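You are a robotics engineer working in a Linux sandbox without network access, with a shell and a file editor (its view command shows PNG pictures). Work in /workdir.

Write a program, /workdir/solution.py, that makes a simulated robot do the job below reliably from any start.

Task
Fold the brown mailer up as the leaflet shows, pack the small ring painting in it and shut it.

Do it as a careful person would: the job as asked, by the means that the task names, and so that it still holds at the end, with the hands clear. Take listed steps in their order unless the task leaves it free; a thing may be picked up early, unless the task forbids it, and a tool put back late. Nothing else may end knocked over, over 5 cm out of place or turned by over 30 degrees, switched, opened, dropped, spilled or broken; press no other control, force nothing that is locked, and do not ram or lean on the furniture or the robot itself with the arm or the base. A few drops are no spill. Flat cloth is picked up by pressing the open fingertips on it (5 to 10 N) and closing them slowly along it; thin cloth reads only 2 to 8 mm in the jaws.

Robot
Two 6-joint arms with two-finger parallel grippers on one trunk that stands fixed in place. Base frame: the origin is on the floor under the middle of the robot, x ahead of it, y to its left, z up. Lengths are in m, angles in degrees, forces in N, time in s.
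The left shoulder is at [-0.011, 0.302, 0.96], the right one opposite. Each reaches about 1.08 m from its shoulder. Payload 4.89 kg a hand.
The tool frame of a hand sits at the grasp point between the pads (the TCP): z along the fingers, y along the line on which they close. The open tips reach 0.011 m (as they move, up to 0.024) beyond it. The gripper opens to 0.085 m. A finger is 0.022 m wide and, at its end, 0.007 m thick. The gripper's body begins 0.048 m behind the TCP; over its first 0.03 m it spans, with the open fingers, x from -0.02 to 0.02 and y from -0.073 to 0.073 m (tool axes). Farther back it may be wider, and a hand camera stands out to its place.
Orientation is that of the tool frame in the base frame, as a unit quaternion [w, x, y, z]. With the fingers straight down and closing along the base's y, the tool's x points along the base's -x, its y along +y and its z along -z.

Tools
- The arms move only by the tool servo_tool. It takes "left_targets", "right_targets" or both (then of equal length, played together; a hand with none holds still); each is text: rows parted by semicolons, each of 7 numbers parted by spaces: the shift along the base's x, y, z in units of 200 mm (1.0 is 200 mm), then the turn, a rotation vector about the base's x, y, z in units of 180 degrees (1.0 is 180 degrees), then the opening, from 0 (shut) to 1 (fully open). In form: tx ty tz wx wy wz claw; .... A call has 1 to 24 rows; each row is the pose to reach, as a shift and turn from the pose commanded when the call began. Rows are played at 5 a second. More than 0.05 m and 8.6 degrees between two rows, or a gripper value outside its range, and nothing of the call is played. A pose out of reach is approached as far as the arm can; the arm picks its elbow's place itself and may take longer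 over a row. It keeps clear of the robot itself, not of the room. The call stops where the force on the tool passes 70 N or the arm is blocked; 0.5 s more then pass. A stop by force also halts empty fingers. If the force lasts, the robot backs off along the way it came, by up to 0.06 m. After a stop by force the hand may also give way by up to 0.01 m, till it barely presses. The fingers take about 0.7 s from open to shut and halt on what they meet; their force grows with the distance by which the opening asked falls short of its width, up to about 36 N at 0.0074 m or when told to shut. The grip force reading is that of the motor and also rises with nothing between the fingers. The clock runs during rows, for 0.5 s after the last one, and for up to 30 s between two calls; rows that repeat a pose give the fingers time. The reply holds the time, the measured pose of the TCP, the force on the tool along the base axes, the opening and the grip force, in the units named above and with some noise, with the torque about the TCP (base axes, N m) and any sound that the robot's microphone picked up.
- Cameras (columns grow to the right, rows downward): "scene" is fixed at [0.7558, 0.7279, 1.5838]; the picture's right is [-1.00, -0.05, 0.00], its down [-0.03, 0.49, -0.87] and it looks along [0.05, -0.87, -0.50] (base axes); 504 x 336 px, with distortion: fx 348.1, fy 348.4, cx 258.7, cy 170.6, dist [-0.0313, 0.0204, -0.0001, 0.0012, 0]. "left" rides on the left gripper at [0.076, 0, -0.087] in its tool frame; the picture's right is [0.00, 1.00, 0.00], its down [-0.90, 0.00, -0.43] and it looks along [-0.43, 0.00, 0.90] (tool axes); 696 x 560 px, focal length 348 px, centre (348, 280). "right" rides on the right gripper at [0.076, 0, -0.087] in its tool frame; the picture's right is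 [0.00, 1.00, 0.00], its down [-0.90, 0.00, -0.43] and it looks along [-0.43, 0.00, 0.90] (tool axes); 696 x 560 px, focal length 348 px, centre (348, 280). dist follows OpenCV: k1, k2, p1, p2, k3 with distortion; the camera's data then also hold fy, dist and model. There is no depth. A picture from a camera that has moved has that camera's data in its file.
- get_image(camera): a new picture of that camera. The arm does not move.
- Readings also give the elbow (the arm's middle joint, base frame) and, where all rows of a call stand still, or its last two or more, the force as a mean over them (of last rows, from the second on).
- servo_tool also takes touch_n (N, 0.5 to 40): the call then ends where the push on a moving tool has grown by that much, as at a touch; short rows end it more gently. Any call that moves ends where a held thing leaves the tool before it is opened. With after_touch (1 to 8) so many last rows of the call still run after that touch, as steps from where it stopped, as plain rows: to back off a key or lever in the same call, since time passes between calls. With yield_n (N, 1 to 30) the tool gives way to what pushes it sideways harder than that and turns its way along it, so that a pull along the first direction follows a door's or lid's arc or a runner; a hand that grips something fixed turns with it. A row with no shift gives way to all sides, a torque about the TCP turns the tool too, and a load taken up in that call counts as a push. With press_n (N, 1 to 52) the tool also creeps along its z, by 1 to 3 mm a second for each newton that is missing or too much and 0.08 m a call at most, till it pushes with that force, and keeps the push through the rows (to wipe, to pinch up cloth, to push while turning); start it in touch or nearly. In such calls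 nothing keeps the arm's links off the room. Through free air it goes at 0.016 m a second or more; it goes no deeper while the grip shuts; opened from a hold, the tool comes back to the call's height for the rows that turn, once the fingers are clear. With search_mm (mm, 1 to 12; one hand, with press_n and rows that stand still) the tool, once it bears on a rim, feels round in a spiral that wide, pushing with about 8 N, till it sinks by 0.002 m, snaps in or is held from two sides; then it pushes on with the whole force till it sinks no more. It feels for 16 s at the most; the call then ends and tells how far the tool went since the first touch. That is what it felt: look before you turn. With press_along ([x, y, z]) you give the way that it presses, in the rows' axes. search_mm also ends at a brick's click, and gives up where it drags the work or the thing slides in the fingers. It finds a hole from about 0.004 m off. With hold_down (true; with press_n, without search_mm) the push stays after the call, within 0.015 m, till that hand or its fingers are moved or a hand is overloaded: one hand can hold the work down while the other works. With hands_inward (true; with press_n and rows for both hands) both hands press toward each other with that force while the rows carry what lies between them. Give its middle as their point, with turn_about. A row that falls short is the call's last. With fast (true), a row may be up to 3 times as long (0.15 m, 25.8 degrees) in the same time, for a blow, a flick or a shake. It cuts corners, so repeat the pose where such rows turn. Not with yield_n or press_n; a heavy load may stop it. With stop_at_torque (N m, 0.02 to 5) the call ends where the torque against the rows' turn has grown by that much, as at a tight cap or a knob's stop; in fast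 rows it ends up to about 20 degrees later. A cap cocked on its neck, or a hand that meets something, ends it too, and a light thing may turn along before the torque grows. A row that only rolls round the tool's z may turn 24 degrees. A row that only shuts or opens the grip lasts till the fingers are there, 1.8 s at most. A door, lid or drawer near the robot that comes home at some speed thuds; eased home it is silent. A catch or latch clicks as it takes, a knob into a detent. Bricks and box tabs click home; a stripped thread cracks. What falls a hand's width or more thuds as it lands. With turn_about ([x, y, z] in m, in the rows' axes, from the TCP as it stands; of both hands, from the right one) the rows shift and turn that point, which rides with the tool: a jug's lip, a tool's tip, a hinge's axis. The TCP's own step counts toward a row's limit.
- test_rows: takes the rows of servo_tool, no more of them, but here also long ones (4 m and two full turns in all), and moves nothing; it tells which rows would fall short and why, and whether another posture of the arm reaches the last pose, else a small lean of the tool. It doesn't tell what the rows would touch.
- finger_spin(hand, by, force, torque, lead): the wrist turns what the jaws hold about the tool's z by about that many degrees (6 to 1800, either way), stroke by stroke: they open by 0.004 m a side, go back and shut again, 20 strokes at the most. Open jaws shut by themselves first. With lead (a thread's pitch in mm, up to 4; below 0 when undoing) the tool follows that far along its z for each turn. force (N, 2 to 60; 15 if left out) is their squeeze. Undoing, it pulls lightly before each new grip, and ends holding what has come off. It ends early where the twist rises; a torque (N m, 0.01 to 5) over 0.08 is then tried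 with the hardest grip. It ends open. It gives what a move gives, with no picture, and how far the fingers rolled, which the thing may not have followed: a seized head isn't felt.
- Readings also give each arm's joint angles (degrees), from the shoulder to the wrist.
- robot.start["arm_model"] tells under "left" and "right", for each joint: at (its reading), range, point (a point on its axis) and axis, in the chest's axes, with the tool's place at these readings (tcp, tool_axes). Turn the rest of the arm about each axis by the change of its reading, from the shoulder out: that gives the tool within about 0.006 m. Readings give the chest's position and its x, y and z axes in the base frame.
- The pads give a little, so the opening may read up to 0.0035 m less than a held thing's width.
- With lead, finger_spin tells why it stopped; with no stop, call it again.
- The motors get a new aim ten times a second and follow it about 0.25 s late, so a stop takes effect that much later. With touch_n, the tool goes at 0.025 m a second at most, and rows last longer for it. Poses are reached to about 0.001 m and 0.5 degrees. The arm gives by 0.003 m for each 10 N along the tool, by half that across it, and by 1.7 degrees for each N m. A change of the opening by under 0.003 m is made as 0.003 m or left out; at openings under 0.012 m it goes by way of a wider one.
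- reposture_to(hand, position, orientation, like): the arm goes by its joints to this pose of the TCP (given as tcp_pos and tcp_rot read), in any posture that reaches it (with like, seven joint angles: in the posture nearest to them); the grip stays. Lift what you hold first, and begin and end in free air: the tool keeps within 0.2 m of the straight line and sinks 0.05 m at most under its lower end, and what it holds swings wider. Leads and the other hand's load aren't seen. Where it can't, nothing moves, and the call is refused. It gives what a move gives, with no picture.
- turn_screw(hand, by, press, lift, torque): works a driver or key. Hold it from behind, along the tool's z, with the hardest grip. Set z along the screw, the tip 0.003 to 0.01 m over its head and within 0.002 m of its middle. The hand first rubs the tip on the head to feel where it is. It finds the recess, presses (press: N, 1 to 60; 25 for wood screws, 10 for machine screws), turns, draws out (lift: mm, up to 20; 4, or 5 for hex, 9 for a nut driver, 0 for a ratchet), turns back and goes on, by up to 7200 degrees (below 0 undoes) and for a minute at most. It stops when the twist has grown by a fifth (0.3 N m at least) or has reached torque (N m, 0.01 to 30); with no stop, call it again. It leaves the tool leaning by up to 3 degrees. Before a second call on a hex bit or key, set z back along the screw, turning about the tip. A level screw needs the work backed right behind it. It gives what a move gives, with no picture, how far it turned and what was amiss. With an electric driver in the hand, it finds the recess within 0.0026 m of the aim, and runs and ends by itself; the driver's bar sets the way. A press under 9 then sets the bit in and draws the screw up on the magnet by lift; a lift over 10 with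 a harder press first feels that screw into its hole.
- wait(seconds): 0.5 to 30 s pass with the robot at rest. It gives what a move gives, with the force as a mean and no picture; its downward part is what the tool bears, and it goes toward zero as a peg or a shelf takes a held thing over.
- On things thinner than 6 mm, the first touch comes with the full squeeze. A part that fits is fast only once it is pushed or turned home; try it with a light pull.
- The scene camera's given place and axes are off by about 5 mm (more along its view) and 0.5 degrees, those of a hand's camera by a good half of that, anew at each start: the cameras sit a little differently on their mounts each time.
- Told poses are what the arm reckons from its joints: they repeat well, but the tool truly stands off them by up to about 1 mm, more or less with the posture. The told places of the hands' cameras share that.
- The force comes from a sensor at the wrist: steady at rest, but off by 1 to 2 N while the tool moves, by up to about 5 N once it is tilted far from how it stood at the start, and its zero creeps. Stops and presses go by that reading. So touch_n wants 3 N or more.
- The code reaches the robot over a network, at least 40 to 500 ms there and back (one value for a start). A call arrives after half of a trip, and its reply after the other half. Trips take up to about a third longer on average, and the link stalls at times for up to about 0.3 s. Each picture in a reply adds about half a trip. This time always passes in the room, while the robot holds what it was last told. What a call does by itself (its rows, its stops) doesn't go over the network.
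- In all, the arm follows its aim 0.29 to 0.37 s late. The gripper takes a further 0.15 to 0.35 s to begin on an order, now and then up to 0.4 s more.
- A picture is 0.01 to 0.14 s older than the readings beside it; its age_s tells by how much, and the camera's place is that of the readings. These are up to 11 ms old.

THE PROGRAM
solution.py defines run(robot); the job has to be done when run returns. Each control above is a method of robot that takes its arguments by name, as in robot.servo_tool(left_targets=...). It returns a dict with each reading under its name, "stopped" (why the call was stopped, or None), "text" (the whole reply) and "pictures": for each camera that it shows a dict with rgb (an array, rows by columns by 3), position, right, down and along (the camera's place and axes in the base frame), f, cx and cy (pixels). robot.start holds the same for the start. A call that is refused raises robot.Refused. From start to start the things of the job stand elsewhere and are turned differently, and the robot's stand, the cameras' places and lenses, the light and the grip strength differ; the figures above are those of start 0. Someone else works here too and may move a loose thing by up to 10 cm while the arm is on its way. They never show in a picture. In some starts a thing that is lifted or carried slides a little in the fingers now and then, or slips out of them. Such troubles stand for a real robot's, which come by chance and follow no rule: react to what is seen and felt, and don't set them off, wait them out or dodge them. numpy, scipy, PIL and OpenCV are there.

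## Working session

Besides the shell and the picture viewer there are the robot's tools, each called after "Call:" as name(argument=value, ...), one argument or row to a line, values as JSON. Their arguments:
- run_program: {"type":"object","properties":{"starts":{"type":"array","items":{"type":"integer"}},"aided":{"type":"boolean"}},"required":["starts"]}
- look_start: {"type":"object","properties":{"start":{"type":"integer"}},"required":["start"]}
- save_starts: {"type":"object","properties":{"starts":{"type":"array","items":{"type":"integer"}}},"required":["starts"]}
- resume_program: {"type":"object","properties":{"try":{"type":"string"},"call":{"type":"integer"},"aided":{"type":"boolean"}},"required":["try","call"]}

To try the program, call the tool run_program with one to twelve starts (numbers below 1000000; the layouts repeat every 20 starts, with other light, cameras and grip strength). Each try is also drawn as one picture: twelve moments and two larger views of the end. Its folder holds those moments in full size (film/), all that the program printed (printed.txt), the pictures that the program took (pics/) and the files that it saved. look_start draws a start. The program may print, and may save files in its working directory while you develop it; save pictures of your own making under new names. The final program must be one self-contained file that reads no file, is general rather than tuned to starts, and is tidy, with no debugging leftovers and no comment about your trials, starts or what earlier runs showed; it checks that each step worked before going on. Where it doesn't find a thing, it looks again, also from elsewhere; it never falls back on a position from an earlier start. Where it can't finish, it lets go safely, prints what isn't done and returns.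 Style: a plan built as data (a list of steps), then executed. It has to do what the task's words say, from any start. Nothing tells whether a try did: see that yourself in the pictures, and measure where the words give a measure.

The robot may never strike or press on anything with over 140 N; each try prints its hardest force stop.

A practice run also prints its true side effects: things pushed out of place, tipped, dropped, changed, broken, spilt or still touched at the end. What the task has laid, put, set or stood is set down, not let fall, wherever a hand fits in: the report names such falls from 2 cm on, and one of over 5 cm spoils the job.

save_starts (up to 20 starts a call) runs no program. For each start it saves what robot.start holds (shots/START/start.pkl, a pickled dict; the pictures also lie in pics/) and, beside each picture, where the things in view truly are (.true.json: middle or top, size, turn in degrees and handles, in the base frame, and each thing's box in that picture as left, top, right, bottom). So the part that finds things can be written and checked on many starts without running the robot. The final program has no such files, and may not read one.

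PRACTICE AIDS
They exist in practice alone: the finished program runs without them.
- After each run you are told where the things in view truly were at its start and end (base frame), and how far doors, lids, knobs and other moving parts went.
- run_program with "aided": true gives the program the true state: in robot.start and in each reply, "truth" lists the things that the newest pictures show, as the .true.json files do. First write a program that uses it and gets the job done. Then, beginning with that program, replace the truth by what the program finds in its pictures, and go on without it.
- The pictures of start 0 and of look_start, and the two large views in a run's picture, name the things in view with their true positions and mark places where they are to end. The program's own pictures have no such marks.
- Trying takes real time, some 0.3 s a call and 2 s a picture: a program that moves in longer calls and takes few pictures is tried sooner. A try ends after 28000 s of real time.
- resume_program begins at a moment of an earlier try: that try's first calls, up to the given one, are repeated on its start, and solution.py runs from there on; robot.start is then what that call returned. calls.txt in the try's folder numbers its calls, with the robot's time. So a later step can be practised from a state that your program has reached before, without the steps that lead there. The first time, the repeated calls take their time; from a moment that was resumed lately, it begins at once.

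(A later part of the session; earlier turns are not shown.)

```bash
cd /workdir && cat exp/common.py; cat lib.py devlib.py mk.sh py
```

```text
class W: pass
def setup(robot,k):
    w=W(); S=startdata(k); w.robot=robot
    w.room=Room(); w.L=Hand(robot,'left',S,w.room); w.R=Hand(robot,'right',S,w.room); w.E=w.room.edge=trueedge(k); w.L.other=w.R; w.R.other=w.L
    return w
def seebox(w,cam='scene'):
    r=w.robot.get_image(camera=cam); b=truebox(r)
    print('box',w.E.to_local(b.origin).round(1),'rel %.1f'%wrap(b.yaw-w.E.yaw),angles(r)); return b
def drag(w,goal):
    h=w.R; box=truebox(h.reply) if 'truth' in h.reply else seebox(w)
    ax=tool_axes(-UP,w.E.v)
    h.travel(tip_pose(box.at(0,30,50),ax,0),after=[tip_pose(box.at(0,30,9),ax,0)])
    h.touch(tip_pose(box.at(0,30,-3),ax,0),5); h.press_down(17)
    for i in range(3):
        d=goal-truebox(h.reply).origin
        if np.linalg.norm(d)<0.004: break
        h.play(densify(h.pose,[moved(h.pose,d*1.12)],0.009),press_n=17,press_along=[0,0,-1],hold_down=True); say(h,'drag',w.E)
    h.rise(20); h.rise(100)
def ear_pose(box,side,end,angle=0,opening=0,back=0,skew=30,lift=0):
    R,t=fold({'front' if end<0 else 'back':angle})['front' if end<0 else 'back']
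    f=-np.array([side*cosd(skew),end*sind(skew),0]); c=-np.array([-side*sind(skew),end*cosd(skew),0])
    p=np.array([side*116,end*85,1.5])-f*back
    ax=tool_axes(box.axes@R@f,box.axes@R@c)
    pos,ax,_=tip_pose(box.to_base(R@p+t+[0,0,lift]),ax,0)
    return pos,ax,opening
def fold_wall(w,box,side,end,top=145,hold=5):
    h=w.L
    arc=[ear_pose(box,side,end,a,lift=1.5*sind(min(a,90))) for a in np.arange(0,top+0.1,top/19)]
    h.move(*arc); say(h,'top',box)
    w.robot.wait(seconds=hold)
    h.move(*[ear_pose(box,side,end,a,lift=1.0) for a in np.linspace(top,86,9)[1:]]); say(h,'back',box)
    h.grip(25); say(h,'open',box)
    h.move(ear_pose(box,side,end,86,25,back=60)); say(h,'out',box)
def pinch_pose(box,spot,beta,cam,opening=0,back=0,lift=0):
    out=heading(box.yaw+beta); ax=tool_axes(-out,cam*np.cross(UP,out))
    return tip_pose(box.at(*spot,1.5+lift)+out*back*MM,ax,0)[0],ax,opening
def about_centroid(a,b,n):
    ca,cb=a.at(0,58),b.at(0,58)
    return [Frame(ca+t*(cb-ca),a.yaw+t*(b.yaw-a.yaw)).shifted(0,-58) for t in np.linspace(0,1,n)]
def hold_base(w,box,side,u=-60,v=-12,force=22):
    h=w.R; best=None
    for cam in (-side,):
        ax=tool_axes(-UP*cosd(12)+side*box.u*sind(12),cam*box.u)
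        P=lambda z: tip_pose(box.at(side*u,v,z),ax,0)
        up=moved(h.pose,UP*max(0,box.at(0,0,290)[2]-h.pose[0][2]))
        h.travel(P(270),before=[opened(up,0)],after=[P(9)])
    h.touch(P(-3),5); h.press_down(force); say(h,'hold',box)
def ear_push_pose(box,side,end,phi,r=42,pitch=42,wall=88,z=13,off=0):
    H=np.array([90,61.5+18/np.tan(np.radians(wall))]); d=np.array([cosd(phi),-sind(phi)]); n=np.array([sind(phi),cosd(phi)])
    c=H+r*d+n*(1.5+off+11*abs(n[1])+7*sind(pitch)*n[0])
    ax=tool_axes(-side*box.u*cosd(pitch)-UP*sind(pitch),-box.v)
    return tip_pose(box.at(side*c[0],end*c[1],z),ax,0)
def fold_ear(w,box,side,end,top=145,hold=2):
    h=w.L; P=[ear_push_pose(box,side,end,a) for a in np.linspace(0,top,14)]
    s=ear_push_pose(box,side,end,0,off=16); out=side*box.u*MM
    h.travel(moved(s,out*60),then=[s]+P,after=[s]); 
    h.move(*P); say(h,'ear top',box)
    if hold: w.robot.wait(seconds=hold)
    h.move(moved(P[-1],out*125)); say(h,'ear out',box)
def side_pose(box,side,u,z,pitch,opening,v=-8):
    "the pad corner of the outer (lower) finger at (u, z)"
    f=-side*box.u*cosd(pitch)-UP*sind(pitch); b=-side*box.u*sind(pitch)+UP*cosd(pitch)
    ax=tool_axes(f,-box.v)
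    return tip_pose(box.at(side*u,v,z)+b*opening/2*MM,ax,opening)

def wall_push(w,box,side,end):
    h=w.L; ax=tool_axes(-side*box.u*cosd(12)-UP*sind(12),-box.v)
    P=lambda u,v: tip_pose(box.at(side*u,end*v,34),ax,0)
    h.travel(P(135,95),after=[P(72,95)]); h.move(P(72,73),shift=0.008); say(h,'wall in',box)
    h.move(P(72,90),shift=0.006); h.move(P(150,95)); say(h,'wall out',box)
def roll_side(w,box,side):
    L=w.L; S=lambda *a,**k: side_pose(box,side,*a,**k)
    def arc(a,r=40,pitch=None):
        pitch=-8+8*min(a,60)/60; n=np.array([sind(a),-cosd(a)]); f=np.array([-cosd(pitch),-sind(pitch)]); b=np.array([-sind(pitch),cosd(pitch)])
        c=np.array([93.2,1.5])+r*np.array([cosd(a),sind(a)])+n*(1.5+7*abs(n@b))
        return S(c[0],c[1],pitch,0)
    P=[arc(a) for a in np.linspace(0,90,10)]
    roll=[S(95,38,0,o) for o in (15,30,45)]+[S(95,38,p,45) for p in np.linspace(0,90,13)[1:]]
    L.travel(S(225,25,0,0),then=P+roll,after=[S(225,-15,0,0),S(215,-30,-5,0),S(135,-25,-8,0)]); say(L,'under',box)
    L.move(*P); say(L,'outer',box)
    L.move(*roll[:9]); say(L,'half',box)
    L.move(*roll[9:12]); say(L,'3/4',box)
    L.move(*roll[12:]); say(L,'vertical',box); seebox(w,'left')
    L.move(S(95,16,90,45),shift=0.008); say(L,'down',box); seebox(w,'left')
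    L.play([S(95,16,90,o) for o in (40,35,30,25)]); say(L,'closing',box); seebox(w,'left')
    L.play([S(95,16,90,o) for o in (21,17,13)]); say(L,'closing',box)
    L.play([S(95,16,90,o) for o in (9,9,9)]); say(L,'closed',box); seebox(w,'left')
    L.grip(30); say(L,'opened',box); L.rise(70); seebox(w,'left')
def hold_any(w,box,spot,leans,cams,force=22,high=200):
    h=w.R; best=(None,-1e9)
    up=opened(moved(h.pose,UP*max(0,box.at(0,0,high)[2]-h.pose[0][2])),0)
    for lean in leans:
        for cam in cams:
            ax=tool_axes(-UP+lean,cam); P=lambda z: tip_pose(box.at(*spot,z),ax,0)
            rows,room=h.route(P(high),before=[up],after=[P(9)])
            print('room',room)
            if room>best[1]: best=(rows,room,ax)
            if room>8: break
        if room>8: break
    h.move(*best[0]); h.touch(tip_pose(box.at(*spot,-3),best[2],0),5); h.press_down(force); say(h,'hold',box)
def far_ear_pose(box,side,end,phi,pitch=42,r=42,z=15,off=0,wall=82):
    H=np.array([90,61.5+18/np.tan(np.radians(wall))]); d=np.array([cosd(phi),-sind(phi)]); n=np.array([sind(phi),cosd(phi)])
    if end>0:
        c=H+r*d+n*(1.5+off+11*abs(n[1])+7*sind(pitch)*n[0])
        ax=tool_axes(-side*box.u*cosd(pitch)-UP*sind(pitch),box.v)
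    else:
        c=H+r*d+n*(1.5+off+7*abs(n[1])+11*n[0]); z=26
        ax=tool_axes(-side*box.u*sind(5)-UP*cosd(5),side*box.u)
    return tip_pose(box.at(side*c[0],end*c[1],z),ax,0)
def keep_pose(box,side,u,z,opening,lean=10):
    ax=tool_axes(-side*box.u*sind(lean)-UP*cosd(lean),side*box.u)
    return tip_pose(box.at(side*u,0,z),ax,opening)
def left_hold_pose(box,side,z,u=62,lean=30):
    return tip_pose(box.at(side*u,0,z),tool_axes(-side*box.u*sind(lean)-UP*cosd(lean),-box.v),0)
def resync(h): h.pose=h.measured(h.pose[2])
def wall_pinch_pose(box,z,opening,cam=-1,u=0):
    return tip_pose(box.at(u,-62.5,z),tool_axes(-UP,cam*box.u),0)[:2]+(opening,)
def close_side(w,box,side):
    L=w.L; S=lambda *a,**k: side_pose(box,side,*a,**k)
    L.play([S(95,z,90,o) for o,z in ((37,15),(30,11),(24,9),(19,9),(14,9.5),(9,10)) for _ in (0,1)]+[S(95,10,90,5)]*3); say(L,'closed',box)
    L.grip(30); say(L,'opened',box); L.move(S(105,70,90,30)); L.move(S(87,66,90,0),settle=3)
    L.touch(S(87,50,90,0),5); say(L,'touch',box); L.play([L.pose]*6,press_n=22); say(L,'press',box)
    L.rise(40)
def roll_only(w,box,side):
    L=w.L; S=lambda *a,**k: side_pose(box,side,*a,**k)
    def arc(a,r=40,pitch=None):
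        pitch=-8+8*min(a,60)/60; n=np.array([sind(a),-cosd(a)]); b=np.array([-sind(pitch),cosd(pitch)])
        c=np.array([93.2,1.5])+r*np.array([cosd(a),sind(a)])+n*(1.5+7*abs(n@b))
        return S(c[0],c[1],pitch,0)
    P=[arc(a) for a in np.linspace(0,90,10)]
    roll=[S(95,38,0,o) for o in (15,30,45)]+[S(95,38,p,45) for p in np.linspace(0,90,13)[1:]]
    L.travel(S(225,25,0,0),then=P+roll,after=[S(220,-12,0,0),S(200,-20,-2,0),S(170,-27,-5,0),S(135,-25,-8,0)]); say(L,'under',box)
    L.move(*P); say(L,'outer',box)
    L.move(*roll); say(L,'vertical',box)
    L.move(S(95,17,90,45),shift=0.008); say(L,'down',box)
def look_pose(target,azimuth,tilt,dist,opening=85):
    "camera looks at the target from the azimuth, its view `tilt` degrees off the vertical; the fingers are below the view"
    view=-heading(azimuth)*sind(tilt)-UP*cosd(tilt); up=-heading(azimuth)*cosd(tilt)+UP*sind(tilt)
    z=view*cosd(25.4)+up*sind(25.4); x=up*cosd(25.4)-view*sind(25.4)
    ax=tool_axes(z,x); cam=target-view*dist*MM
    return cam-ax@np.array([0.076,0,-0.087]),ax,opening
def look_pose2(target,azimuth,tilt,dist,opening=85):
    "the same with the camera rolled over: the fingers are more upright"
    view=-heading(azimuth)*sind(tilt)-UP*cosd(tilt); up=heading(azimuth)*cosd(tilt)-UP*sind(tilt)
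    z=view*cosd(25.4)+up*sind(25.4); x=up*cosd(25.4)-view*sind(25.4)
    ax=tool_axes(z,x); cam=target-view*dist*MM
    return cam-ax@np.array([0.076,0,-0.087]),ax,opening
def slide_box(w,box,goal,cam,turn=None):
    R=w.R; turn=wrap(goal.yaw-box.yaw) if turn is None else turn
    turns=[Frame(box.origin+t*(goal.origin-box.origin),box.yaw+t*turn) for t in np.linspace(0,1,int(abs(turn)/7.5)+6)]
    P=[wall_pinch_pose(b,22.5,0,cam) for b in turns]
    R.travel(wall_pinch_pose(box,120,30,cam),after=[wall_pinch_pose(box,22,30,cam)],then=P); R.grip(0); say(R,'pinched',box)
    R.move(*P); R.grip(30); R.rise(90); return seebox(w,'right')
def painting_pose(C,a,tau,opening,back=0):
    f=-UP*cosd(tau)-a*sind(tau); spot=C+MM*(a*min(35,tau)+UP*18)-f*back*MM
    return tip_pose(spot,tool_axes(f,UP*sind(tau)-a*cosd(tau)),17)[:2]+(opening,)
def grip_on(C,a,up,tau,opening,back=0):
    f=-up*cosd(tau)-a*sind(tau); spot=C+MM*(a*min(38,tau)+up*27)-f*back*MM
    return tip_pose(spot,tool_axes(f,up*sind(tau)-a*cosd(tau)),17)[:2]+(opening,)
def leaning(box,v,theta,lift=0):
    "centre and up of the painting whose lower front edge is at v, standing at theta to the floor"
    up=-box.v*cosd(theta)+UP*sind(theta); n=box.v*sind(theta)+UP*cosd(theta)
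    return box.at(0,v,3+lift)+MM*(44.5*up+8.5*n),up
def lowering(box,v,theta,gamma,opening,over,cam):
    edge=box.at(0,v-89*cosd(theta),3+89*sind(theta)); f=box.v*cosd(gamma)-UP*sind(gamma); n=box.v*sind(gamma)+UP*cosd(gamma)
    return tip_pose(edge+MM*(f*over+n*opening/2),tool_axes(f,cam*box.u),opening)
def pnt(r,box):
    t=things(r).get('small ring painting')
    if t: print('   painting',box.to_local(t['centre']).round(1),t.get('yaw'),t.get('tilt'))
def lid_pinch_pose(box,u,lean,cam,opening,back=0):
    f=-UP*cosd(lean)-box.u*sind(lean)
    return tip_pose(box.at(u,61.5,163)-f*back*MM,tool_axes(f,cam*box.u),0)[:2]+(opening,)
def wing_push_pose(box,side,phi,pitch,cam,r=31,z=120,off=0):
    d=np.array([cosd(phi),-sind(phi)]); n=np.array([sind(phi),cosd(phi)])
    c=np.array([82,61.5])+r*d+n*(1.5+off+11*abs(n[1])+7*sind(pitch)*n[0])
    return tip_pose(box.at(side*c[0],c[1],z),tool_axes(-side*box.u*cosd(pitch)-UP*sind(pitch),cam*box.v),0)
def fold_wing(w,box,side,holder,pusher,lean,pitch,cam,top=150):
    Hp=lambda o,back=0: lid_pinch_pose(box,-side*15,-side*lean,-side,o,back)
    holder.travel(Hp(40,90),before=[opened((np.r_[holder.pose[0][:2],max(holder.pose[0][2],box.at(0,0,275)[2])],holder.pose[1],0),40)],after=[Hp(40)]); holder.grip(0); say(holder,'lid held',box)
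    P=[wing_push_pose(box,side,0,pitch,cam,off=12)]+[wing_push_pose(box,side,a,pitch,cam) for a in np.linspace(0,top,14)]
    out=side*box.u*MM
    pusher.travel(moved(P[0],out*45-box.v*0.07),after=[moved(P[0],out*45),P[0]],then=P)
    pusher.move(*P[1:]); say(pusher,'wing',box); w.robot.wait(seconds=3)
    pusher.move(wing_push_pose(box,side,110,pitch,cam),wing_push_pose(box,side,75,pitch,cam),wing_push_pose(box,side,75,pitch,cam,off=25)); say(pusher,'wing out',box)
    holder.grip(40); holder.move(Hp(40,90))
def lid_dir(box,a): return -box.v*sind(a)+UP*cosd(a)
def crease(box,lam,u=0): return box.at(u,61.5,54.5)+119.5*MM*lid_dir(box,lam)
def flap_pose(box,lam,phi,opening=0,s=10,cam=1,u=0):
    d=lid_dir(box,lam+phi)
    return tip_pose(crease(box,lam,u)+d*s*MM,tool_axes(-d,cam*box.u),0)[:2]+(opening,)
def roof_pose(box,lam,phi,d=45,s=32,cam=1,off=0,u=0):
    K=crease(box,lam,u)
    a=K+MM*(-d*lid_dir(box,lam)+1.5*lid_dir(box,lam-90)); b=K+MM*(s*lid_dir(box,lam+phi)+1.5*lid_dir(box,lam+phi-90))
    f=unit(cross(box.u,b-a)); f=f if f@(a-K)>0 else -f
    return tip_pose((a+b)/2-f*off*MM,tool_axes(f,cam*box.u),np.linalg.norm(a-b)/MM)
def tray_hold_pose(box,opening,back=0,u=-45,lean=50,z=36):
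    f=-UP*cosd(lean)+box.u*sind(lean)
    return tip_pose(box.at(u,-61.5,z)-f*back*MM,tool_axes(f,-box.u),0)[:2]+(opening,)
def front_pose(box,lam,phi,pitch,opening,s=34,cam=1,off=0):
    b=crease(box,lam)+MM*(s*lid_dir(box,lam+phi)+(1.5+off)*lid_dir(box,lam+phi-90))
    f=-UP*sind(pitch)-box.v*cosd(pitch); fw=unit(cross(f,box.u)); fw=fw if fw@box.v<0 else -fw
    return tip_pose(b-fw*opening/2*MM,tool_axes(f,cam*box.u),opening)
def rear_pose(box,lam,pitch,opening,d=46,cam=1,off=0):
    a=crease(box,lam)+MM*(-d*lid_dir(box,lam)+(1.5+off)*lid_dir(box,lam-90))
    f=-UP*sind(pitch)-box.v*cosd(pitch); fw=unit(cross(f,box.u)); fw=fw if fw@box.v<0 else -fw
    return tip_pose(a+fw*opening/2*MM,tool_axes(f,cam*box.u),opening)
import glob
for _f in sorted(glob.glob('/workdir/src/[1-9]*.py'))+['/workdir/devlib.py']: exec(compile(open(_f).read(),_f,'exec'))
class Still:
    def __init__(s,k): s.start=startdata(k)
def hands(k):
    r=Still(k); room=Room(); L=Hand(r,'left',room); R=Hand(r,'right',room); L.other=R; R.other=L; return r,room,L,R
def overlay(view,rgb,shape,state,evidence=None):
    im=np.clip(rgb[...,::-1]*min(2.2,200/np.percentile(rgb,95)),0,255).astype(np.uint8).copy(); im[~view.seen]//=2; im[~view.seen,0]+=60
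    if state:
        ch,px,n=shape.silhouette(view,state); off=find_edges(view,evidence,px,n,3) if evidence is not None else np.zeros(len(px))
        for p,o in zip(px,off): cv2.circle(im,(int(round(p[0])),int(round(p[1]))),1,(0,255,0) if abs(o)<1.5 else (0,0,255),-1)
    return im
def sheet(path,ims,cols,sc=1):
    ims=[cv2.resize(a,None,fx=sc,fy=sc,interpolation=cv2.INTER_AREA) for a in ims]
    while len(ims)%cols: ims.append(ims[0]*0)
    cv2.imwrite(path,np.vstack([np.hstack(ims[i:i+cols]) for i in range(0,len(ims),cols)]))

# ---- development only
import json, pickle, os, time
np.set_printoptions(suppress=True,precision=4,linewidth=200)
ONLY=['lid']
def things(r):
    t=r['truth']; t=t['things'] if isinstance(t,dict) else t
    return {x['name']:x for x in t}
def angles(r):
    if 'truth' not in r: return ''
    T=things(r); m=T.get('brown mailer',{})
    return ', '.join('%s %.0f'%(k[13:].replace('right','R').replace('left','L').replace(' wall',''),v['now']) for k,v in sorted(T.items()) if 'now' in v and abs(v['now'])>1.5 and (not ONLY or any(o in k for o in ONLY)))+' '+str((m.get('centre'),m.get('yaw'),m.get('tilt')))
def truebox(r):
    T=things(r); ref={'brown mailer':('centre',0,0),'brown mailer back wall':('pivot',0,61.5),'brown mailer front wall':('pivot',0,-61.5),'brown mailer left outer wall':('pivot',-93.2,0),'brown mailer right outer wall':('pivot',93.2,0)}
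    A=[];Bq=[]; ys=[np.radians(T['brown mailer']['yaw'])]
    for k,(f,u,v) in ref.items():
        if k in T: A.append([u/1000,v/1000]); Bq.append(T[k][f][:2])
    yaw=ys[0]; A=np.array(A);Bq=np.array(Bq)
    if len(A)>=4:
        a=A-A.mean(0); b=Bq-Bq.mean(0); y2=np.arctan2((a[:,0]*b[:,1]-a[:,1]*b[:,0]).sum(),(a*b).sum()); yaw=yaw+0.5*((y2-yaw+np.pi)%(2*np.pi)-np.pi)
    R=np.array([[np.cos(yaw),-np.sin(yaw)],[np.sin(yaw),np.cos(yaw)]])
    return Frame([*(Bq-A@R.T).mean(0),0.911],np.degrees(yaw))
def startdata(k): return pickle.load(open(f'/workdir/shots/{k%20}/start.pkl','rb'))
def trueedge(k):
    "origin at the foot of the left base; u along the edge to the right, v into the counter"
    a,c=json.load(open('/workdir/edges.json'))[str(k%20)]; n=heading(a); L=np.array([0.06,0.42,0.911])
    return Frame(L+n*(c-n@L),a-90)
def say(h,tag='',fr=None):
    r=h.reply; F=h.force; p=h.measured(0); t=p[0]+p[1][:,2]*tip_reach(h.width)*MM
    extra={k:v for k,v in r.items() if not k.startswith(('left','right','chest')) and k not in('text','t','truth','pictures','stopped')}
    if fr: t=fr.to_local(t); F=F@fr.axes
    print('%-10s t%.0f %s tip'%(tag,r['t'],h.name[0]),np.round(t,1 if fr else 4),'w%.1f F'%h.width,np.round(F,1),angles(r),extra or '',(r['stopped'] or '')[:60])
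def explain(h,poses,joints=None,every=1):
    j=h.joints if joints is None else joints; other=h.other.arm.body(h.other.joints)
    for i,p in enumerate(poses):
        j=h.arm.solve(p)
        if j is None: print('  no IK at',i,h.room.edge.to_local(p[0]).round(0)); continue
        b=h.arm.body(j); g=distance.cdist(b,other)/MM-BODY_RADII[:,None]-BODY_RADII
        if i%every==0: print(' ',i,h.room.edge.to_local(p[0]).round(0),j.round(0),'slack %.0f self %.0f %s room %.0f'%(h.arm.slack(j),g.min(),tuple(int(x) for x in np.unravel_index(g.argmin(),g.shape)),h.room.clearance(b[4:],BODY_RADII[4:])))
    return j
#!/bin/bash
# mk.sh exp.py : library + development helpers + experiment
cd /workdir; cat src/[1-8]*.py devlib.py exp/common.py "$@" > solution.py; python3 -m py_compile solution.py
#!/bin/bash
cd /workdir; PYTHONPATH=/workdir:$PYTHONPATH exec python3 "$@"
```

```bash
cd /workdir && for f in e12 e15 e20 e21 e22 e28 e29 e30 e31 e32 e33 e34 e35 e36 e37 t4 t5 t7 t8 t9; do echo "#### $f"; cat exp/$f.py; done
```

```text
#### e12
def run(robot):
    w=setup(robot,2); E=w.E; L=w.L
    box=seebox(w); side=1
    mid=Frame(E.at(60,90),box.yaw-52).shifted(0,-58)
    P=[pinch_pose(f,(45,-88),-75,1,lift=0.7) for f in about_centroid(box,mid,9)]
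    L.travel(pinch_pose(box,(45,-88),-75,1,40,70),then=P,after=[pinch_pose(box,(45,-88),-75,1,40)]); say(L,'at wall',box)
    L.grip(0); say(L,'pinched',box)
    L.move(*P,shift=0.02); say(L,'turned',mid)
    L.grip(30); L.move(pinch_pose(mid,(45,-88),-75,1,40,70))
    box=seebox(w)
    goal=Frame(E.at(0,97),box.yaw+wrap(E.yaw-90-box.yaw))
    P=[ear_pose(f,side,-1,lift=0.7) for f in about_centroid(box,goal,9)]
    L.travel(ear_pose(box,side,-1,0,40,back=70),then=P,after=[ear_pose(box,side,-1,0,40)]); say(L,'at ear',box)
    L.grip(0); say(L,'pinched',box)
    L.move(*P,shift=0.02); say(L,'turned',goal)
    fold_wall(w,goal,side,-1)
    box=seebox(w)
    P=[ear_pose(box,side,1,a) for a in range(0,135,7)]
    L.travel(ear_pose(box,side,1,0,40,back=70),before=[moved(L.pose,-0.08*E.v)],then=P,after=[ear_pose(box,side,1,0,40)]); say(L,'at ear',box)
    L.grip(0); say(L,'pinched',box)
    fold_wall(w,box,side,1)
    box=seebox(w); seebox(w,'left')
#### e15
def run(robot):
    w=setup(robot,2); E=w.E; L=w.L; side=1
    L.pose=opened(L.pose,0)
    goal=Frame(E.at(0,91),E.yaw-90); seebox(w)
    L.move(ear_pose(goal,side,-1,0,lift=0.7))
    fold_wall(w,goal,side,-1)
    box=seebox(w)
    P=[ear_pose(box,side,1,a) for a in range(0,135,7)]
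    L.travel(ear_pose(box,side,1,0,40,back=70),before=[moved(L.pose,-0.08*E.v)],then=P,after=[ear_pose(box,side,1,0,40)]); say(L,'at ear',box)
    L.grip(0); say(L,'pinched',box)
    fold_wall(w,box,side,1)
    box=seebox(w)
    L.move(opened(moved(L.pose,-0.08*E.v),0))
    hold_base(w,box,side)
    fold_ear(w,box,side,1)
    fold_ear(w,box,side,-1)
    box=seebox(w,'left')
    wall_push(w,box,side,-1); wall_push(w,box,side,1)
    roll_side(w,box,side)
#### e20
def far_ear_pose(box,side,end,phi,pitch=42,r=42,z=15,off=0,wall=82):
    H=np.array([90,61.5+18/np.tan(np.radians(wall))]); d=np.array([cosd(phi),-sind(phi)]); n=np.array([sind(phi),cosd(phi)])
    if end>0:
        c=H+r*d+n*(1.5+off+11*abs(n[1])+7*sind(pitch)*n[0])
        ax=tool_axes(-side*box.u*cosd(pitch)-UP*sind(pitch),box.v)
    else:
        c=H+r*d+n*(1.5+off+7*abs(n[1])+11*n[0]); z=26
        ax=tool_axes(-side*box.u*sind(5)-UP*cosd(5),side*box.u)
    return tip_pose(box.at(side*c[0],end*c[1],z),ax,0)
def keep_pose(box,side,u,z,opening,lean=10):
    ax=tool_axes(-side*box.u*sind(lean)-UP*cosd(lean),side*box.u)
    return tip_pose(box.at(side*u,0,z),ax,opening)
def left_hold_pose(box,side,z,u=62,lean=30):
    return tip_pose(box.at(side*u,0,z),tool_axes(-side*box.u*sind(lean)-UP*cosd(lean),-box.v),0)
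def resync(h): h.pose=h.measured(h.pose[2])
def run(robot):
    w=setup(robot,2); E=w.E; L=w.L; R=w.R; side=1
    box=seebox(w)
    L.move(opened(moved(L.pose,-0.08*E.v),0))
    L.travel(left_hold_pose(box,1,110),after=[left_hold_pose(box,1,9)])
    L.touch(left_hold_pose(box,1,0),5); L.press_down(15); say(L,'hold',box)
    R.pose=opened(R.pose,0)
    for end in (1,-1):
        P=[far_ear_pose(box,-1,end,0,off=14)]+[far_ear_pose(box,-1,end,a) for a in np.linspace(0,140,13)]
        if end>0: print(box.to_local(R.pose[0])); R.travel(moved(P[0],UP*0.06+box.v*0.1),after=P[:1],then=P)
        else: R.travel(moved(P[0],UP*0.07),after=P[:1])
        R.move(*P[1:]); say(R,'ear',box); robot.wait(seconds=2)
        R.move(moved(P[-1],-box.u*0.06)); say(R,'ear out',box)
        if end>0: R.move(moved(R.pose,UP*0.05-box.u*0.01))
    R.rise(60); R.move(keep_pose(box,-1,96,80,44)); seebox(w,'right')
    R.move(keep_pose(box,-1,96,56,44)); R.touch(keep_pose(box,-1,96,40,44),4); say(R,'on ears',box); seebox(w,'right')
    z=box.to_local(R.pose[0]+R.pose[1][:,2]*tip_reach(44)*MM)[2]; print(z)
    for u,dz,o in ((88,2,42),(80,4,42),(72,6,44),(66,7,46)):
        R.move(keep_pose(box,-1,u,z-dz,o)); say(R,'drag',box)
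    R.press_down(20); say(R,'pressed',box); seebox(w,'right')
    L.rise(15); resync(L); L.rise(70); seebox(w,'left'); seebox(w)
#### e21
def far_ear_pose(box,side,end,phi,pitch=42,r=42,z=15,off=0,wall=82):
    H=np.array([90,61.5+18/np.tan(np.radians(wall))]); d=np.array([cosd(phi),-sind(phi)]); n=np.array([sind(phi),cosd(phi)])
    if end>0:
        c=H+r*d+n*(1.5+off+11*abs(n[1])+7*sind(pitch)*n[0])
        ax=tool_axes(-side*box.u*cosd(pitch)-UP*sind(pitch),box.v)
    else:
        c=H+r*d+n*(1.5+off+7*abs(n[1])+11*n[0]); z=26
        ax=tool_axes(-side*box.u*sind(5)-UP*cosd(5),side*box.u)
    return tip_pose(box.at(side*c[0],end*c[1],z),ax,0)
def keep_pose(box,side,u,z,opening,lean=10):
    ax=tool_axes(-side*box.u*sind(lean)-UP*cosd(lean),side*box.u)
    return tip_pose(box.at(side*u,0,z),ax,opening)
def left_hold_pose(box,side,z,u=62,lean=30):
    return tip_pose(box.at(side*u,0,z),tool_axes(-side*box.u*sind(lean)-UP*cosd(lean),-box.v),0)
def resync(h): h.pose=h.measured(h.pose[2])
def run(robot):
    w=setup(robot,2); E=w.E; L=w.L; R=w.R; side=1
    box=seebox(w,'right'); L.pose=opened(L.pose,0)
    K=lambda u,z,o: keep_pose(box,-1,u,z,o,lean=5)
    R.move(K(92,80,80),K(92,64,80),settle=2); R.touch(K(92,45,80),4); say(R,'on ears',box); seebox(w,'right')
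    z=box.to_local(R.pose[0]+R.pose[1][:,2]*tip_reach(80)*MM)[2]; print(z)
    for u,dz,o in ((87,3,76),(82,5,74),(77,7,74),(72,9,74)):
        R.move(K(u,z-dz,o)); say(R,'drag',box)
    seebox(w,'right')
    R.press_down(18); robot.wait(seconds=3); R.reply=robot.wait(seconds=0.5); say(R,'pressed',box); seebox(w,'right')
    L.rise(15); resync(L); L.rise(70); seebox(w,'left'); R.reply=L.reply; say(R,'alone',box)
#### e22
def run(robot):
    w=setup(robot,2); E=w.E; L=w.L; R=w.R; side=1
    box=seebox(w,'left'); L.pose=opened(L.pose,0)
    L.move(moved(L.pose,box.u*0.13))
    fold_ear(w,box,side,1); fold_ear(w,box,side,-1)
    box=seebox(w,'left')
    roll_side(w,box,side)
#### e28
def run(robot):
    ONLY.append("right"); w=setup(robot,2); E=w.E; L=w.L; R=w.R; side=1
    box=seebox(w,'left'); L.pose=opened(L.pose,25); R.pose=opened(R.pose,74)
    for i in range(3):
        R.move(opened(moved(R.pose,UP*0.5*MM),74+3.1*(i+1)),settle=1); say(R,'ease',box)
        T=things(R.reply); print(T['brown mailer front wall']['now'],T['brown mailer back wall']['now'])
        if T['brown mailer front wall']['now']<89.5: break
    for o in (19,13,6):
        L.play([opened(L.pose,o)]*2); say(L,'closing',box)
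    seebox(w,'left')
    L.move(moved(L.pose,-UP*2*MM),settle=1); say(L,'down',box)
    L.grip(30); say(L,'opened',box); L.rise(70); seebox(w,'left')
#### e29
def walls(r):
    T=things(r); return T['brown mailer front wall']['now'],T['brown mailer back wall']['now']
def run(robot):
    ONLY.append("right"); w=setup(robot,2); E=w.E; L=w.L; R=w.R; side=1
    box=seebox(w,'left'); L.pose=opened(L.pose,45); R.pose=opened(R.pose,74)
    S=lambda *a,**k: side_pose(box,side,*a,**k)
    for o,z in ((37,15),(30,11),(24,9),(19,9),(14,9.5),(9,10)):
        L.play([S(95,z,90,o)]*2); say(L,'closing',box)
    L.play([opened(L.pose,5)]*2); say(L,'closing',box)
    seebox(w,'left')
    for i in range(2):
        L.move(moved(L.pose,-UP*2*MM),settle=1); say(L,'down',box)
    L.grip(30); say(L,'opened',box); L.rise(70); seebox(w,'left')
#### e30
def run(robot):
    ONLY.append("right"); w=setup(robot,2); E=w.E; L=w.L; R=w.R; side=1
    box=seebox(w,'left'); L.pose=opened(L.pose,0); R.pose=opened(R.pose,74)
    S=lambda *a,**k: side_pose(box,side,*a,**k)
    L.move(S(87,66,90,0),settle=2)
    for z in (59,57,55,53,51,49,47):
        L.move(S(87,z,90,0),settle=1); say(L,'press',box); print(L.reply['text'][-200:] if 'sound' in L.reply['text'] or 'click' in L.reply['text'] else '')
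    L.rise(40); seebox(w,'left')
#### e31
def run(robot):
    w=setup(robot,2); E=w.E; L=w.L; R=w.R
    box=seebox(w,'left'); L.pose=opened(L.pose,0); R.pose=opened(R.pose,74)
    R.move(opened(moved(R.pose,UP*8*MM),80)); resync(R); R.rise(60); say(R,'up',box)
    L.rise(60); L.move(moved(L.pose,-E.v*0.25))
    box=seebox(w,'right')
    turns=[Frame(box.origin+t*(E.at(0,91)-box.origin),box.yaw+t*(-360+wrap(E.yaw+90-box.yaw)%360)) for t in np.linspace(0,1,25)]
    P=[wall_pinch_pose(b,23,0) for b in turns]
    R.travel(wall_pinch_pose(box,110,30),after=[wall_pinch_pose(box,22,30)],then=P); R.grip(0); say(R,'pinched',box)
    R.move(*P); box=turns[-1]; say(R,'turned',box); R.grip(30); R.rise(90); seebox(w,'right')
#### e32
def run(robot):
    ONLY.append("left"); w=setup(robot,2); E=w.E; L=w.L; R=w.R; side=-1
    box=seebox(w,'right'); L.pose=opened(L.pose,0); R.pose=opened(R.pose,30)
    ax=tool_axes(-UP*cosd(20)-box.u*sind(20),box.u); P=lambda z: tip_pose(box.at(38,0,z),ax,0)
    R.rise(130); R.travel(P(260),after=[P(12)]); R.touch(P(-3),5); R.press_down(20); say(R,'hold',box)
    roll_only(w,box,side); close_side(w,box,side)
    R.rise(15); resync(R); R.rise(100); seebox(w,'left')
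#### e33
def run(robot):
    w=setup(robot,2); E=w.E; L=w.L; R=w.R
    L.pose=opened(L.pose,0); R.pose=opened(R.pose,0)
    box=Frame(E.at(1.2,91.9),E.yaw+89.5)
    box=slide_box(w,box,Frame(E.at(60,210),E.yaw),1)
    C=np.array([0.99,-0.064,0.967]); a=heading(172)
    R.rise(150)
    for back,tau,yaw in ((200,45,0),(150,55,25),(150,55,-35),(80,45,0)):
        p=painting_pose(C,turning(UP,yaw)@a,tau,50,back)
        try: R.travel(p); r=robot.get_image(camera='right')
        except Trouble as e: print(e)
#### e34
def run(robot):
    w=setup(robot,2); E=w.E; L=w.L; R=w.R
    L.pose=opened(L.pose,0); R.pose=opened(R.pose,50)
    box=Frame(E.at(60,208.9),E.yaw+0.4)
    C=np.array([0.99,-0.064,0.967]); a=heading(172); tau=45
    R.move(grip_on(C,a,UP,tau,50),settle=2); f0=R.force; R.grip(0); say(R,'grip'); R.holding=True
    R.move(grip_on(C+UP*0.03,a,UP,tau,0),shift=0.01,settle=3); print(R.force-f0)
    C1,up=leaning(box,-41,72)
    G=lambda dz,tau=tau,o=0: grip_on(C1+UP*dz*MM,box.u,up,tau,o)
    R.travel(grip_on(box.at(0,-35,120),box.u,UP,tau,0),before=[grip_on(C+UP*0.065,a,UP,tau,0)],after=[G(30),G(5)]); say(R,'above',box)
    R.touch(G(-4),3); say(R,'down',box); R.holding=False; R.grip(34); r=robot.get_image(camera='right'); pnt(r,box)
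    R.move(*[G(0,t,34) for t in np.linspace(tau,0,7)]); R.grip(0); say(R,'regrip',box); R.holding=True
    def H(v,th,lift):
        c,u=leaning(box,v,th,lift); return grip_on(c,box.u,u,0,0)
    R.move(H(-38,72,4),H(0,60,4),H(44,45,4),shift=0.02); R.touch(H(44,45,-4),3); say(R,'tilted',box); R.holding=False; r=robot.get_image(camera='right'); pnt(r,box)
    for v,th,g,o,over in ((44,45,48,21,17),(46,40,57,29,14),(48,34,67,37,11),(50,28,76,45,9),(52,22,83,52,7),(53,17,87,57,5),(58,12,90,62,2)):
        R.move(lowering(box,v,th,g,o,over,-1),settle=1); say(R,'lower',box); r=robot.get_image(camera='right'); pnt(r,box)
    R.move(moved(R.pose,-box.v*6*MM)); R.rise(120); r=robot.get_image(camera='right'); pnt(r,box); seebox(w,'right')
#### e35
def run(robot):
    w=setup(robot,2); E=w.E; L=w.L; R=w.R; ONLY[:]=['lid','flap']
    L.pose=opened(L.pose,0); R.pose=opened(R.pose,30)
    box=seebox(w,'right'); box=slide_box(w,box,Frame(E.at(70,95),E.yaw+60),1)
    R.pose=opened(R.pose,0); R.move(moved(R.pose,E.u*0.15+E.v*0.12))
    fold_wing(w,box,1,L,R,25,45,-1)
    seebox(w,'left')
    L.move(opened(moved(L.pose,-E.v*0.2),0))
    fold_wing(w,box,-1,R,L,10,15,-1)
    seebox(w,'right')
#### e36
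def run(robot):
    w=setup(robot,2); E=w.E; L=w.L; R=w.R; ONLY[:]=['lid','flap']
    L.pose=opened(L.pose,0); R.pose=opened(R.pose,40)
    box=seebox(w,'right')
    L.move(moved(L.pose,-box.u*0.05))
    Fp=lambda *a,**k: flap_pose(box,*a,**k)
    T=lambda o,back=0: tray_hold_pose(box,o,back,-42,30,33)
    R.travel(Fp(0,0,36,s=70))
    L.travel(T(24,60),before=[moved(L.pose,-box.v*0.1)],after=[T(24)]); L.grip(0); say(L,'tray held',box)
    R.move(Fp(0,0,36)); R.grip(0); say(R,'flap held',box)
    P=[Fp(-18*min(1,1.5*t),104*t) for t in np.linspace(0,1,15)[1:]]; explain(R,P[-3:])
    R.move(*P,settle=6); say(R,'flap',box); seebox(w,'left')
    R.move(Fp(-9,80),Fp(0,58)); say(R,'back',box); R.grip(30); say(R,'open',box)
    R.move(Fp(0,58,30,s=70)); L.grip(24); L.move(T(24,60)); L.move(moved(L.pose,-box.u*0.1)); seebox(w,'left')
#### e37
def run(robot):
    w=setup(robot,2); E=w.E; L=w.L; R=w.R; ONLY[:]=['lid','flap']
    L.pose=opened(L.pose,24); R.pose=opened(R.pose,30)
    box=seebox(w,'left')
    A=[front_pose(box,0,55,66,70,28,off=25),front_pose(box,0,55,66,70,28,off=2),front_pose(box,14,62,62,70,28)]
    B=[roof_pose(box,l,p,d=46,s=28) for l,p in ((22,75),(24,90),(25,105),(26,122),(45,122),(65,122),(77,120))]
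    C=[rear_pose(box,77,98,54),rear_pose(box,77,90,70)]
    R.travel(A[0],before=[moved(R.pose,UP*0.06)],after=A[1:2]); say(R,'at',box)
    for p in A[2:]+B+C:
        R.move(p,shift=0.012,settle=1); say(R,'roof',box)
    R.touch(rear_pose(box,90,90,70,off=-4),8); say(R,'touch',box)
    R.play([R.pose]*5,press_n=15); say(R,'press',box)
    R.rise(8); say(R,'up',box); R.rise(60); say(R,'up',box); robot.wait(seconds=3)
    seebox(w,'left'); seebox(w,'right')
#### t4
from lib import *
PT={0:(1.008,-0.072,85),1:(.91,-.098,79),2:(.99,-.064,-8),3:(.948,-.052,179),4:(.978,-.018,58),5:(.903,-.056,82),6:(.979,-.019,51),7:(.918,-.03,159),8:(1.005,-.013,19),9:(.812,.344,3),10:(1.006,-.042,59),11:(1.012,-.063,-55),12:(.89,-.107,119),13:(1.049,-.051,98),14:(.951,-.121,147),15:(.953,-.108,22),16:(.969,-.001,99),17:(.999,.021,37),18:(.917,-.093,31),19:(.946,-.097,-18)}
if __name__=='__main__':
  for k,(x,y,yaw) in PT.items():
    w=fake(k); s='%2d E%s'%(k,w.E.to_local([x,y,0.911])[:2].round(0))
    for h in (w.L,w.R):
        d=np.array([x,y,0])-h.arm.base*[1,1,0]
        s+='  %s base %s d %.0f  ang(yaw axis) %.0f'%(h.name[0],h.arm.base.round(2),np.linalg.norm(d)/MM,abs(wrap(2*(bearing(d)-yaw)))/2)
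    print(s)
  print(w.L.arm.points,w.L.arm.axes)
#### t5
from lib import *
exec(open('/workdir/exp/t4.py').read().split("if __name__")[0].split('\n',1)[1])
for k,(x,y,yaw) in PT.items():
    w=fake(k); print(k)
    for h in (w.L,w.R):
        for s in (0,180):
            a=heading(yaw+s); res=''; 
            C=np.array([x,y,0.967])
            j=h.joints; ok=False
            for tau in (0,15,30,45,60,75,85):
                f=-UP*cosd(tau)-a*sind(tau)
                spot=C+MM*(a*min(45,tau*1.5)+UP*(22 if tau<70 else 18))
                best=-99
                for cam in (1,-1):
                    if cam<0 and tau>40: continue
                    ax=tool_axes(f,cam*(UP*sind(tau)-a*cosd(tau)))
                    p=tip_pose(spot,ax,17)
                    q=moved(p,UP*0.035)
                    h.other.reply=h.other.reply
                    rows,trail,room=h.swing(h.pose,h.joints,q,[p])
                    if trail: best=max(best,min(h.arm.slack(t) for t in trail[-3:]))
                res+=' %4.0f'%best if best>-99 else '    .'
                ok|=best>0
            if ok: print('    ',h.name[0],'dir %4.0f'%wrap(yaw+s-w.E.yaw-90),res)
#### t7
from lib import *
for k in (2,9,0,13,16):
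  w=fake(k); E=w.E
  for u,rel in ((70,90),(70,60),(70,45),(150,60),(150,45)):
    if k==9: u+=380; rel-=25
    box=Frame(E.at(u,95),E.yaw+rel)
    def sl(h,P):
        J=[h.arm.solve(p) for p in P]
        return -99 if any(j is None for j in J) else round(min(h.arm.slack(j) for j in J))
    print(k,u,rel,'Rfar',[sl(w.R,[wing_push_pose(box,1,a,p,c,off=o) for a,o in((0,30),(90,0),(150,0))]) for p in (30,45,60) for c in (-1,1)],'Lhold',[sl(w.L,[lid_pinch_pose(box,-15,-l,-1,40,b) for b in (0,90)]) for l in (15,25,35)],
      'Lnear',[sl(w.L,[wing_push_pose(box,-1,a,p,c,off=o) for a,o in((0,30),(90,0),(150,0))]) for p in (15,35) for c in (-1,1)],'Rhold',[sl(w.R,[lid_pinch_pose(box,15,l,1,40,b) for b in (0,90)]) for l in (0,15)])
#### t8
from coll import *
w=fake(2); E=w.E; R=w.R; L=w.L
box=Frame(E.at(71.5,95.3),E.yaw+59.7)
done={'front':90,'back':90}
for s in (1,-1): done.update({('front ear',s):90,('back ear',s):90,('outer',s):90,('top',s):90,('inner',s):90,('wing',s):83})
for u,lean,z in ((-45,50,38),(-50,45,38),(-55,40,36),(-50,55,42),(-60,30,34)):
  for o in (0,24):
    p=tray_hold_pose(box,o,0,u,lean,z); j=L.arm.solve(p); print(u,lean,z,o,None if j is None else (j.round(0),round(L.arm.slack(j))))
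    if j is None: continue
    for lam,phi in ((0,0),(30,53),(45,38),(55,28),(45,85)):
        q=flap_pose(box,lam,phi) if lam+phi<90 else roof_pose(box,lam,phi)
        g=distance.cdist(L.arm.body(j),R.arm.body(R.arm.solve(q)))/MM-BODY_RADII[:,None]-BODY_RADII
        print('   ',lam,phi,round(g.min()),gaps(box,p,card({**done,'lid':lam,'flap':phi}),skip=('front',)))
#### t9
from coll import *
w=fake(2); E=w.E; R=w.R; L=w.L
box=Frame(E.at(0,91),E.yaw-90)
def ear2(box,side,end,angle,spot,skew):
    n='front' if end<0 else 'back'; R,t=fold({n:angle})[n]
    f=-np.array([side*cosd(skew),end*sind(skew),0]); c=-np.array([-side*sind(skew),end*cosd(skew),0])
    return tip_pose(box.to_base(R@[side*spot[0],end*spot[1],1.5]+t),tool_axes(box.axes@R@f,box.axes@R@c),0)[:2]+(3,)
def corners(p):
    P=[]
    for nm,lo,hi in gboxes(p[2]):
        g=np.stack(np.meshgrid(*[np.linspace(a,b,5) for a,b in zip(lo,hi)]),-1).reshape(-1,3); P.append(p[0]+MM*g@p[1].T)
    return np.vstack(P)
for spot,skew in (((116,85),30),((120,97),30),((118,95),45),((120,92),55),((118,90),60),((126,92),50),((116,90),70)):
    print(spot,skew)
    for th in (0,139,148,155,160):
        p=ear2(box,1,-1,th,spot,skew); q=box.to_local(corners(p)); j=L.arm.solve(p)
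        over=(q[:,0]>93)&(q[:,0]<205)&(np.abs(q[:,1])<60); bend=np.degrees(np.arctan2(3-q[over,2],q[over,0]-93)).max() if over.any() else -99
        on=q[:,0]<93; low=q[on,2].min() if on.any() else 99; ed=q[q[:,2]<0,0].min() if (q[:,2]<0).any() else 999
        j2=L.arm.solve(ear2(box,1,1,th,spot,skew))
        print('   ',th,'bend %.0f low %.0f nearest-below %.0f'%(bend,low,ed),[None if x is None else (round(L.arm.slack(x)),round(L.room.clearance(L.arm.body(x)[4:],BODY_RADII[4:])),x[3:].round().tolist()) for x in (j,j2)])
```

```bash
cd /workdir && cat old/lib.py; cat exp/v2.py; ls runs | tr '\n' ' '; cat shots/2/pics/000_right.true.json | head -c 5000
```

```text
import glob
for _f in sorted(glob.glob('/workdir/src/[1-8]*.py'))+['/workdir/devlib.py','/workdir/exp/common.py']: exec(compile(open(_f).read(),_f,'exec'))
class Fake:
    "kinematics only"
    class Refused(Exception): pass
    def __init__(s,k):
        s.start=startdata(k); s.t=0; s.state=dict(s.start); s.calls=0
        s.arms={n:Arm(s.start['arm_model'][n],np.array(s.start['chest position'])) for n in ('left','right')}
        s.j={n:np.array(s.start[n+'_joint angles'])[s.arms[n].used] for n in s.arms}
    def servo_tool(s,**kw):
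        r={k:v for k,v in s.state.items() if k.startswith(('left_','right_','chest'))}; r['stopped']=None; s.calls+=1
        for n,a in s.arms.items():
            if n+'_targets' not in kw: continue
            p0,R0,_,_=a.forward(s.j[n]); rows=[[float(x) for x in t.split()] for t in kw[n+'_targets'].split(';')]
            assert len(rows)<=24
            if 'touch_n' in kw: rows[-1]=[x*0.5 for x in rows[-1][:6]]+rows[-1][6:]; r['stopped']='touch'
            for x in rows:
                j=a.solve((p0+0.2*np.array(x[:3]),from_rotvec(np.pi*np.array(x[3:6]))@R0))
                if j is None: r[n+' hand out of reach']='fake'; break
                s.j[n]=j
            s.t+=0.2*len(rows)+0.9
            p,R,_,_=a.forward(s.j[n]); q=Rotation.from_matrix(R).as_quat()
            r[n+'_tcp_pos']=p; r[n+'_tcp_rot']=q[[3,0,1,2]]; r[n+'_gripper_width']=max(rows[-1][6]*0.085,0.003); r[n+'_joint angles']=np.insert(s.j[n],2,0)
        r['t']=s.t; s.state=r; return r
    def wait(s,seconds): s.t+=seconds; return dict(s.state,stopped=None)
def fake(k): return setup(Fake(k),k)
from lib import *
ims=[]
for k in range(20):
    r,room,L,R=hands(k); pic=r.start['pictures']['right']; t=time.time()
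    v=View(pic,R); R.brown=card_tint(v); st,share=find_blank(v); t1=time.time()-t
    tb=truebox({'truth':json.load(open(f'shots/{k}/pics/000_right.true.json'))}); E=trueedge(k)
    e=find_counter_edge([v],st['z']*MM,L.arm.base)
    print(k,'brown %.2f share %.2f err'%(R.brown,share),tb.to_local(frame_of(st).origin).round(1),'yaw %.2f'%wrap(st['yaw']-tb.yaw),'edge',None if e is None else (E.to_local(e.origin).round(1),round(wrap(e.yaw-E.yaw),2)),'%.1fs %.1fs'%(t1,time.time()-t))
    im=overlay(v,pic['rgb'],MAILER,st,card_evidence(v,e))
    if e: p=v.project(e.to_base([[u,0,0] for u in range(-300,1000,20)])); [cv2.circle(im,(int(a),int(b)),2,(255,255,0),-1) for a,b in p]
    ims.append(im)
sheet('v/m.png',[ims[i] for i in (0,4,9,10,11,19)],3,0.9)
002_start0 003_start9 004_start9 005_start9 006_start9 007_start9 008_start2 009_start2 010_start2 011_start2 012_start2 013_start2 014_start2 015_start2 016_start2 017_start2 018_start2 019_start2 020_start2 021_start2 022_start2 023_start2 024_start2 025_start2 026_start2 027_start2 028_start2 029_start2 030_start2 031_start2 032_start2 033_start2 034_start2 035_start2 036_start2 037_start2 038_start2 039_start2 040_start2 041_start2 042_start2 043_start2 044_start2 045_start2 046_start2 047_start2 048_start2 049_start2 050_start2 051_start2 052_start2 053_start2 054_start2 055_start2 056_start2 057_start2 058_start2 059_start2 {"time_s": 0.0, "things": [{"name": "brown mailer", "centre": [0.745, -0.301, 0.913], "size": [0.186, 0.123, 0.003], "yaw": -132.0, "tilt": 0, "foot_top_z": [0.911, 0.914], "box": [331, 346, 469, 450]}, {"name": "small ring painting", "centre": [0.99, -0.064, 0.967], "size": [0.127, 0.089, 0.017], "yaw": -8.0, "tilt": 90, "foot_top_z": [0.923, 1.012]}, {"name": "brown mailer inside", "top": [0.748, -0.304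, 0.914], "size": [0.142, 0.096], "yaw": -132.0}, {"name": "brown mailer right front ear", "centre": [0.602, -0.329, 0.913], "handles": [[0.59, -0.348, 0.913]], "moves": "turns", "axis": [-0.74, 0.67, 0.0], "pivot": [0.619, -0.308, 0.913], "now": -0.0, "shut_open": [90.0, 0.0], "box": [363, 309, 414, 346]}, {"name": "brown mailer right inner wall", "centre": [0.625, -0.434, 0.913], "handles": [[0.613, -0.447, 0.913]], "moves": "turns", "axis": [-0.74, 0.67, 0.0], "pivot": [0.642, -0.414, 0.913], "now": 0.0, "shut_open": [90.0, 0.0], "box": [277, 304, 355, 373]}, {"name": "brown mailer right wall top", "centre": [0.645, -0.412, 0.913], "moves": "turns", "axis": [-0.74, 0.67, 0.0], "pivot": [0.647, -0.409, 0.913], "now": -0.0, "shut_open": [90.0, 0.0], "box": [304, 324, 358, 375]}, {"name": "brown mailer right outer wall", "centre": [0.665, -0.39, 0.913], "moves": "turns", "axis": [-0.74, 0.67, 0.0], "pivot": [0.683, -0.37, 0.913], "now": -0.0, "shut_open": [90.0, 0.0], "box": [304, 324, 387, 394]}]}
```

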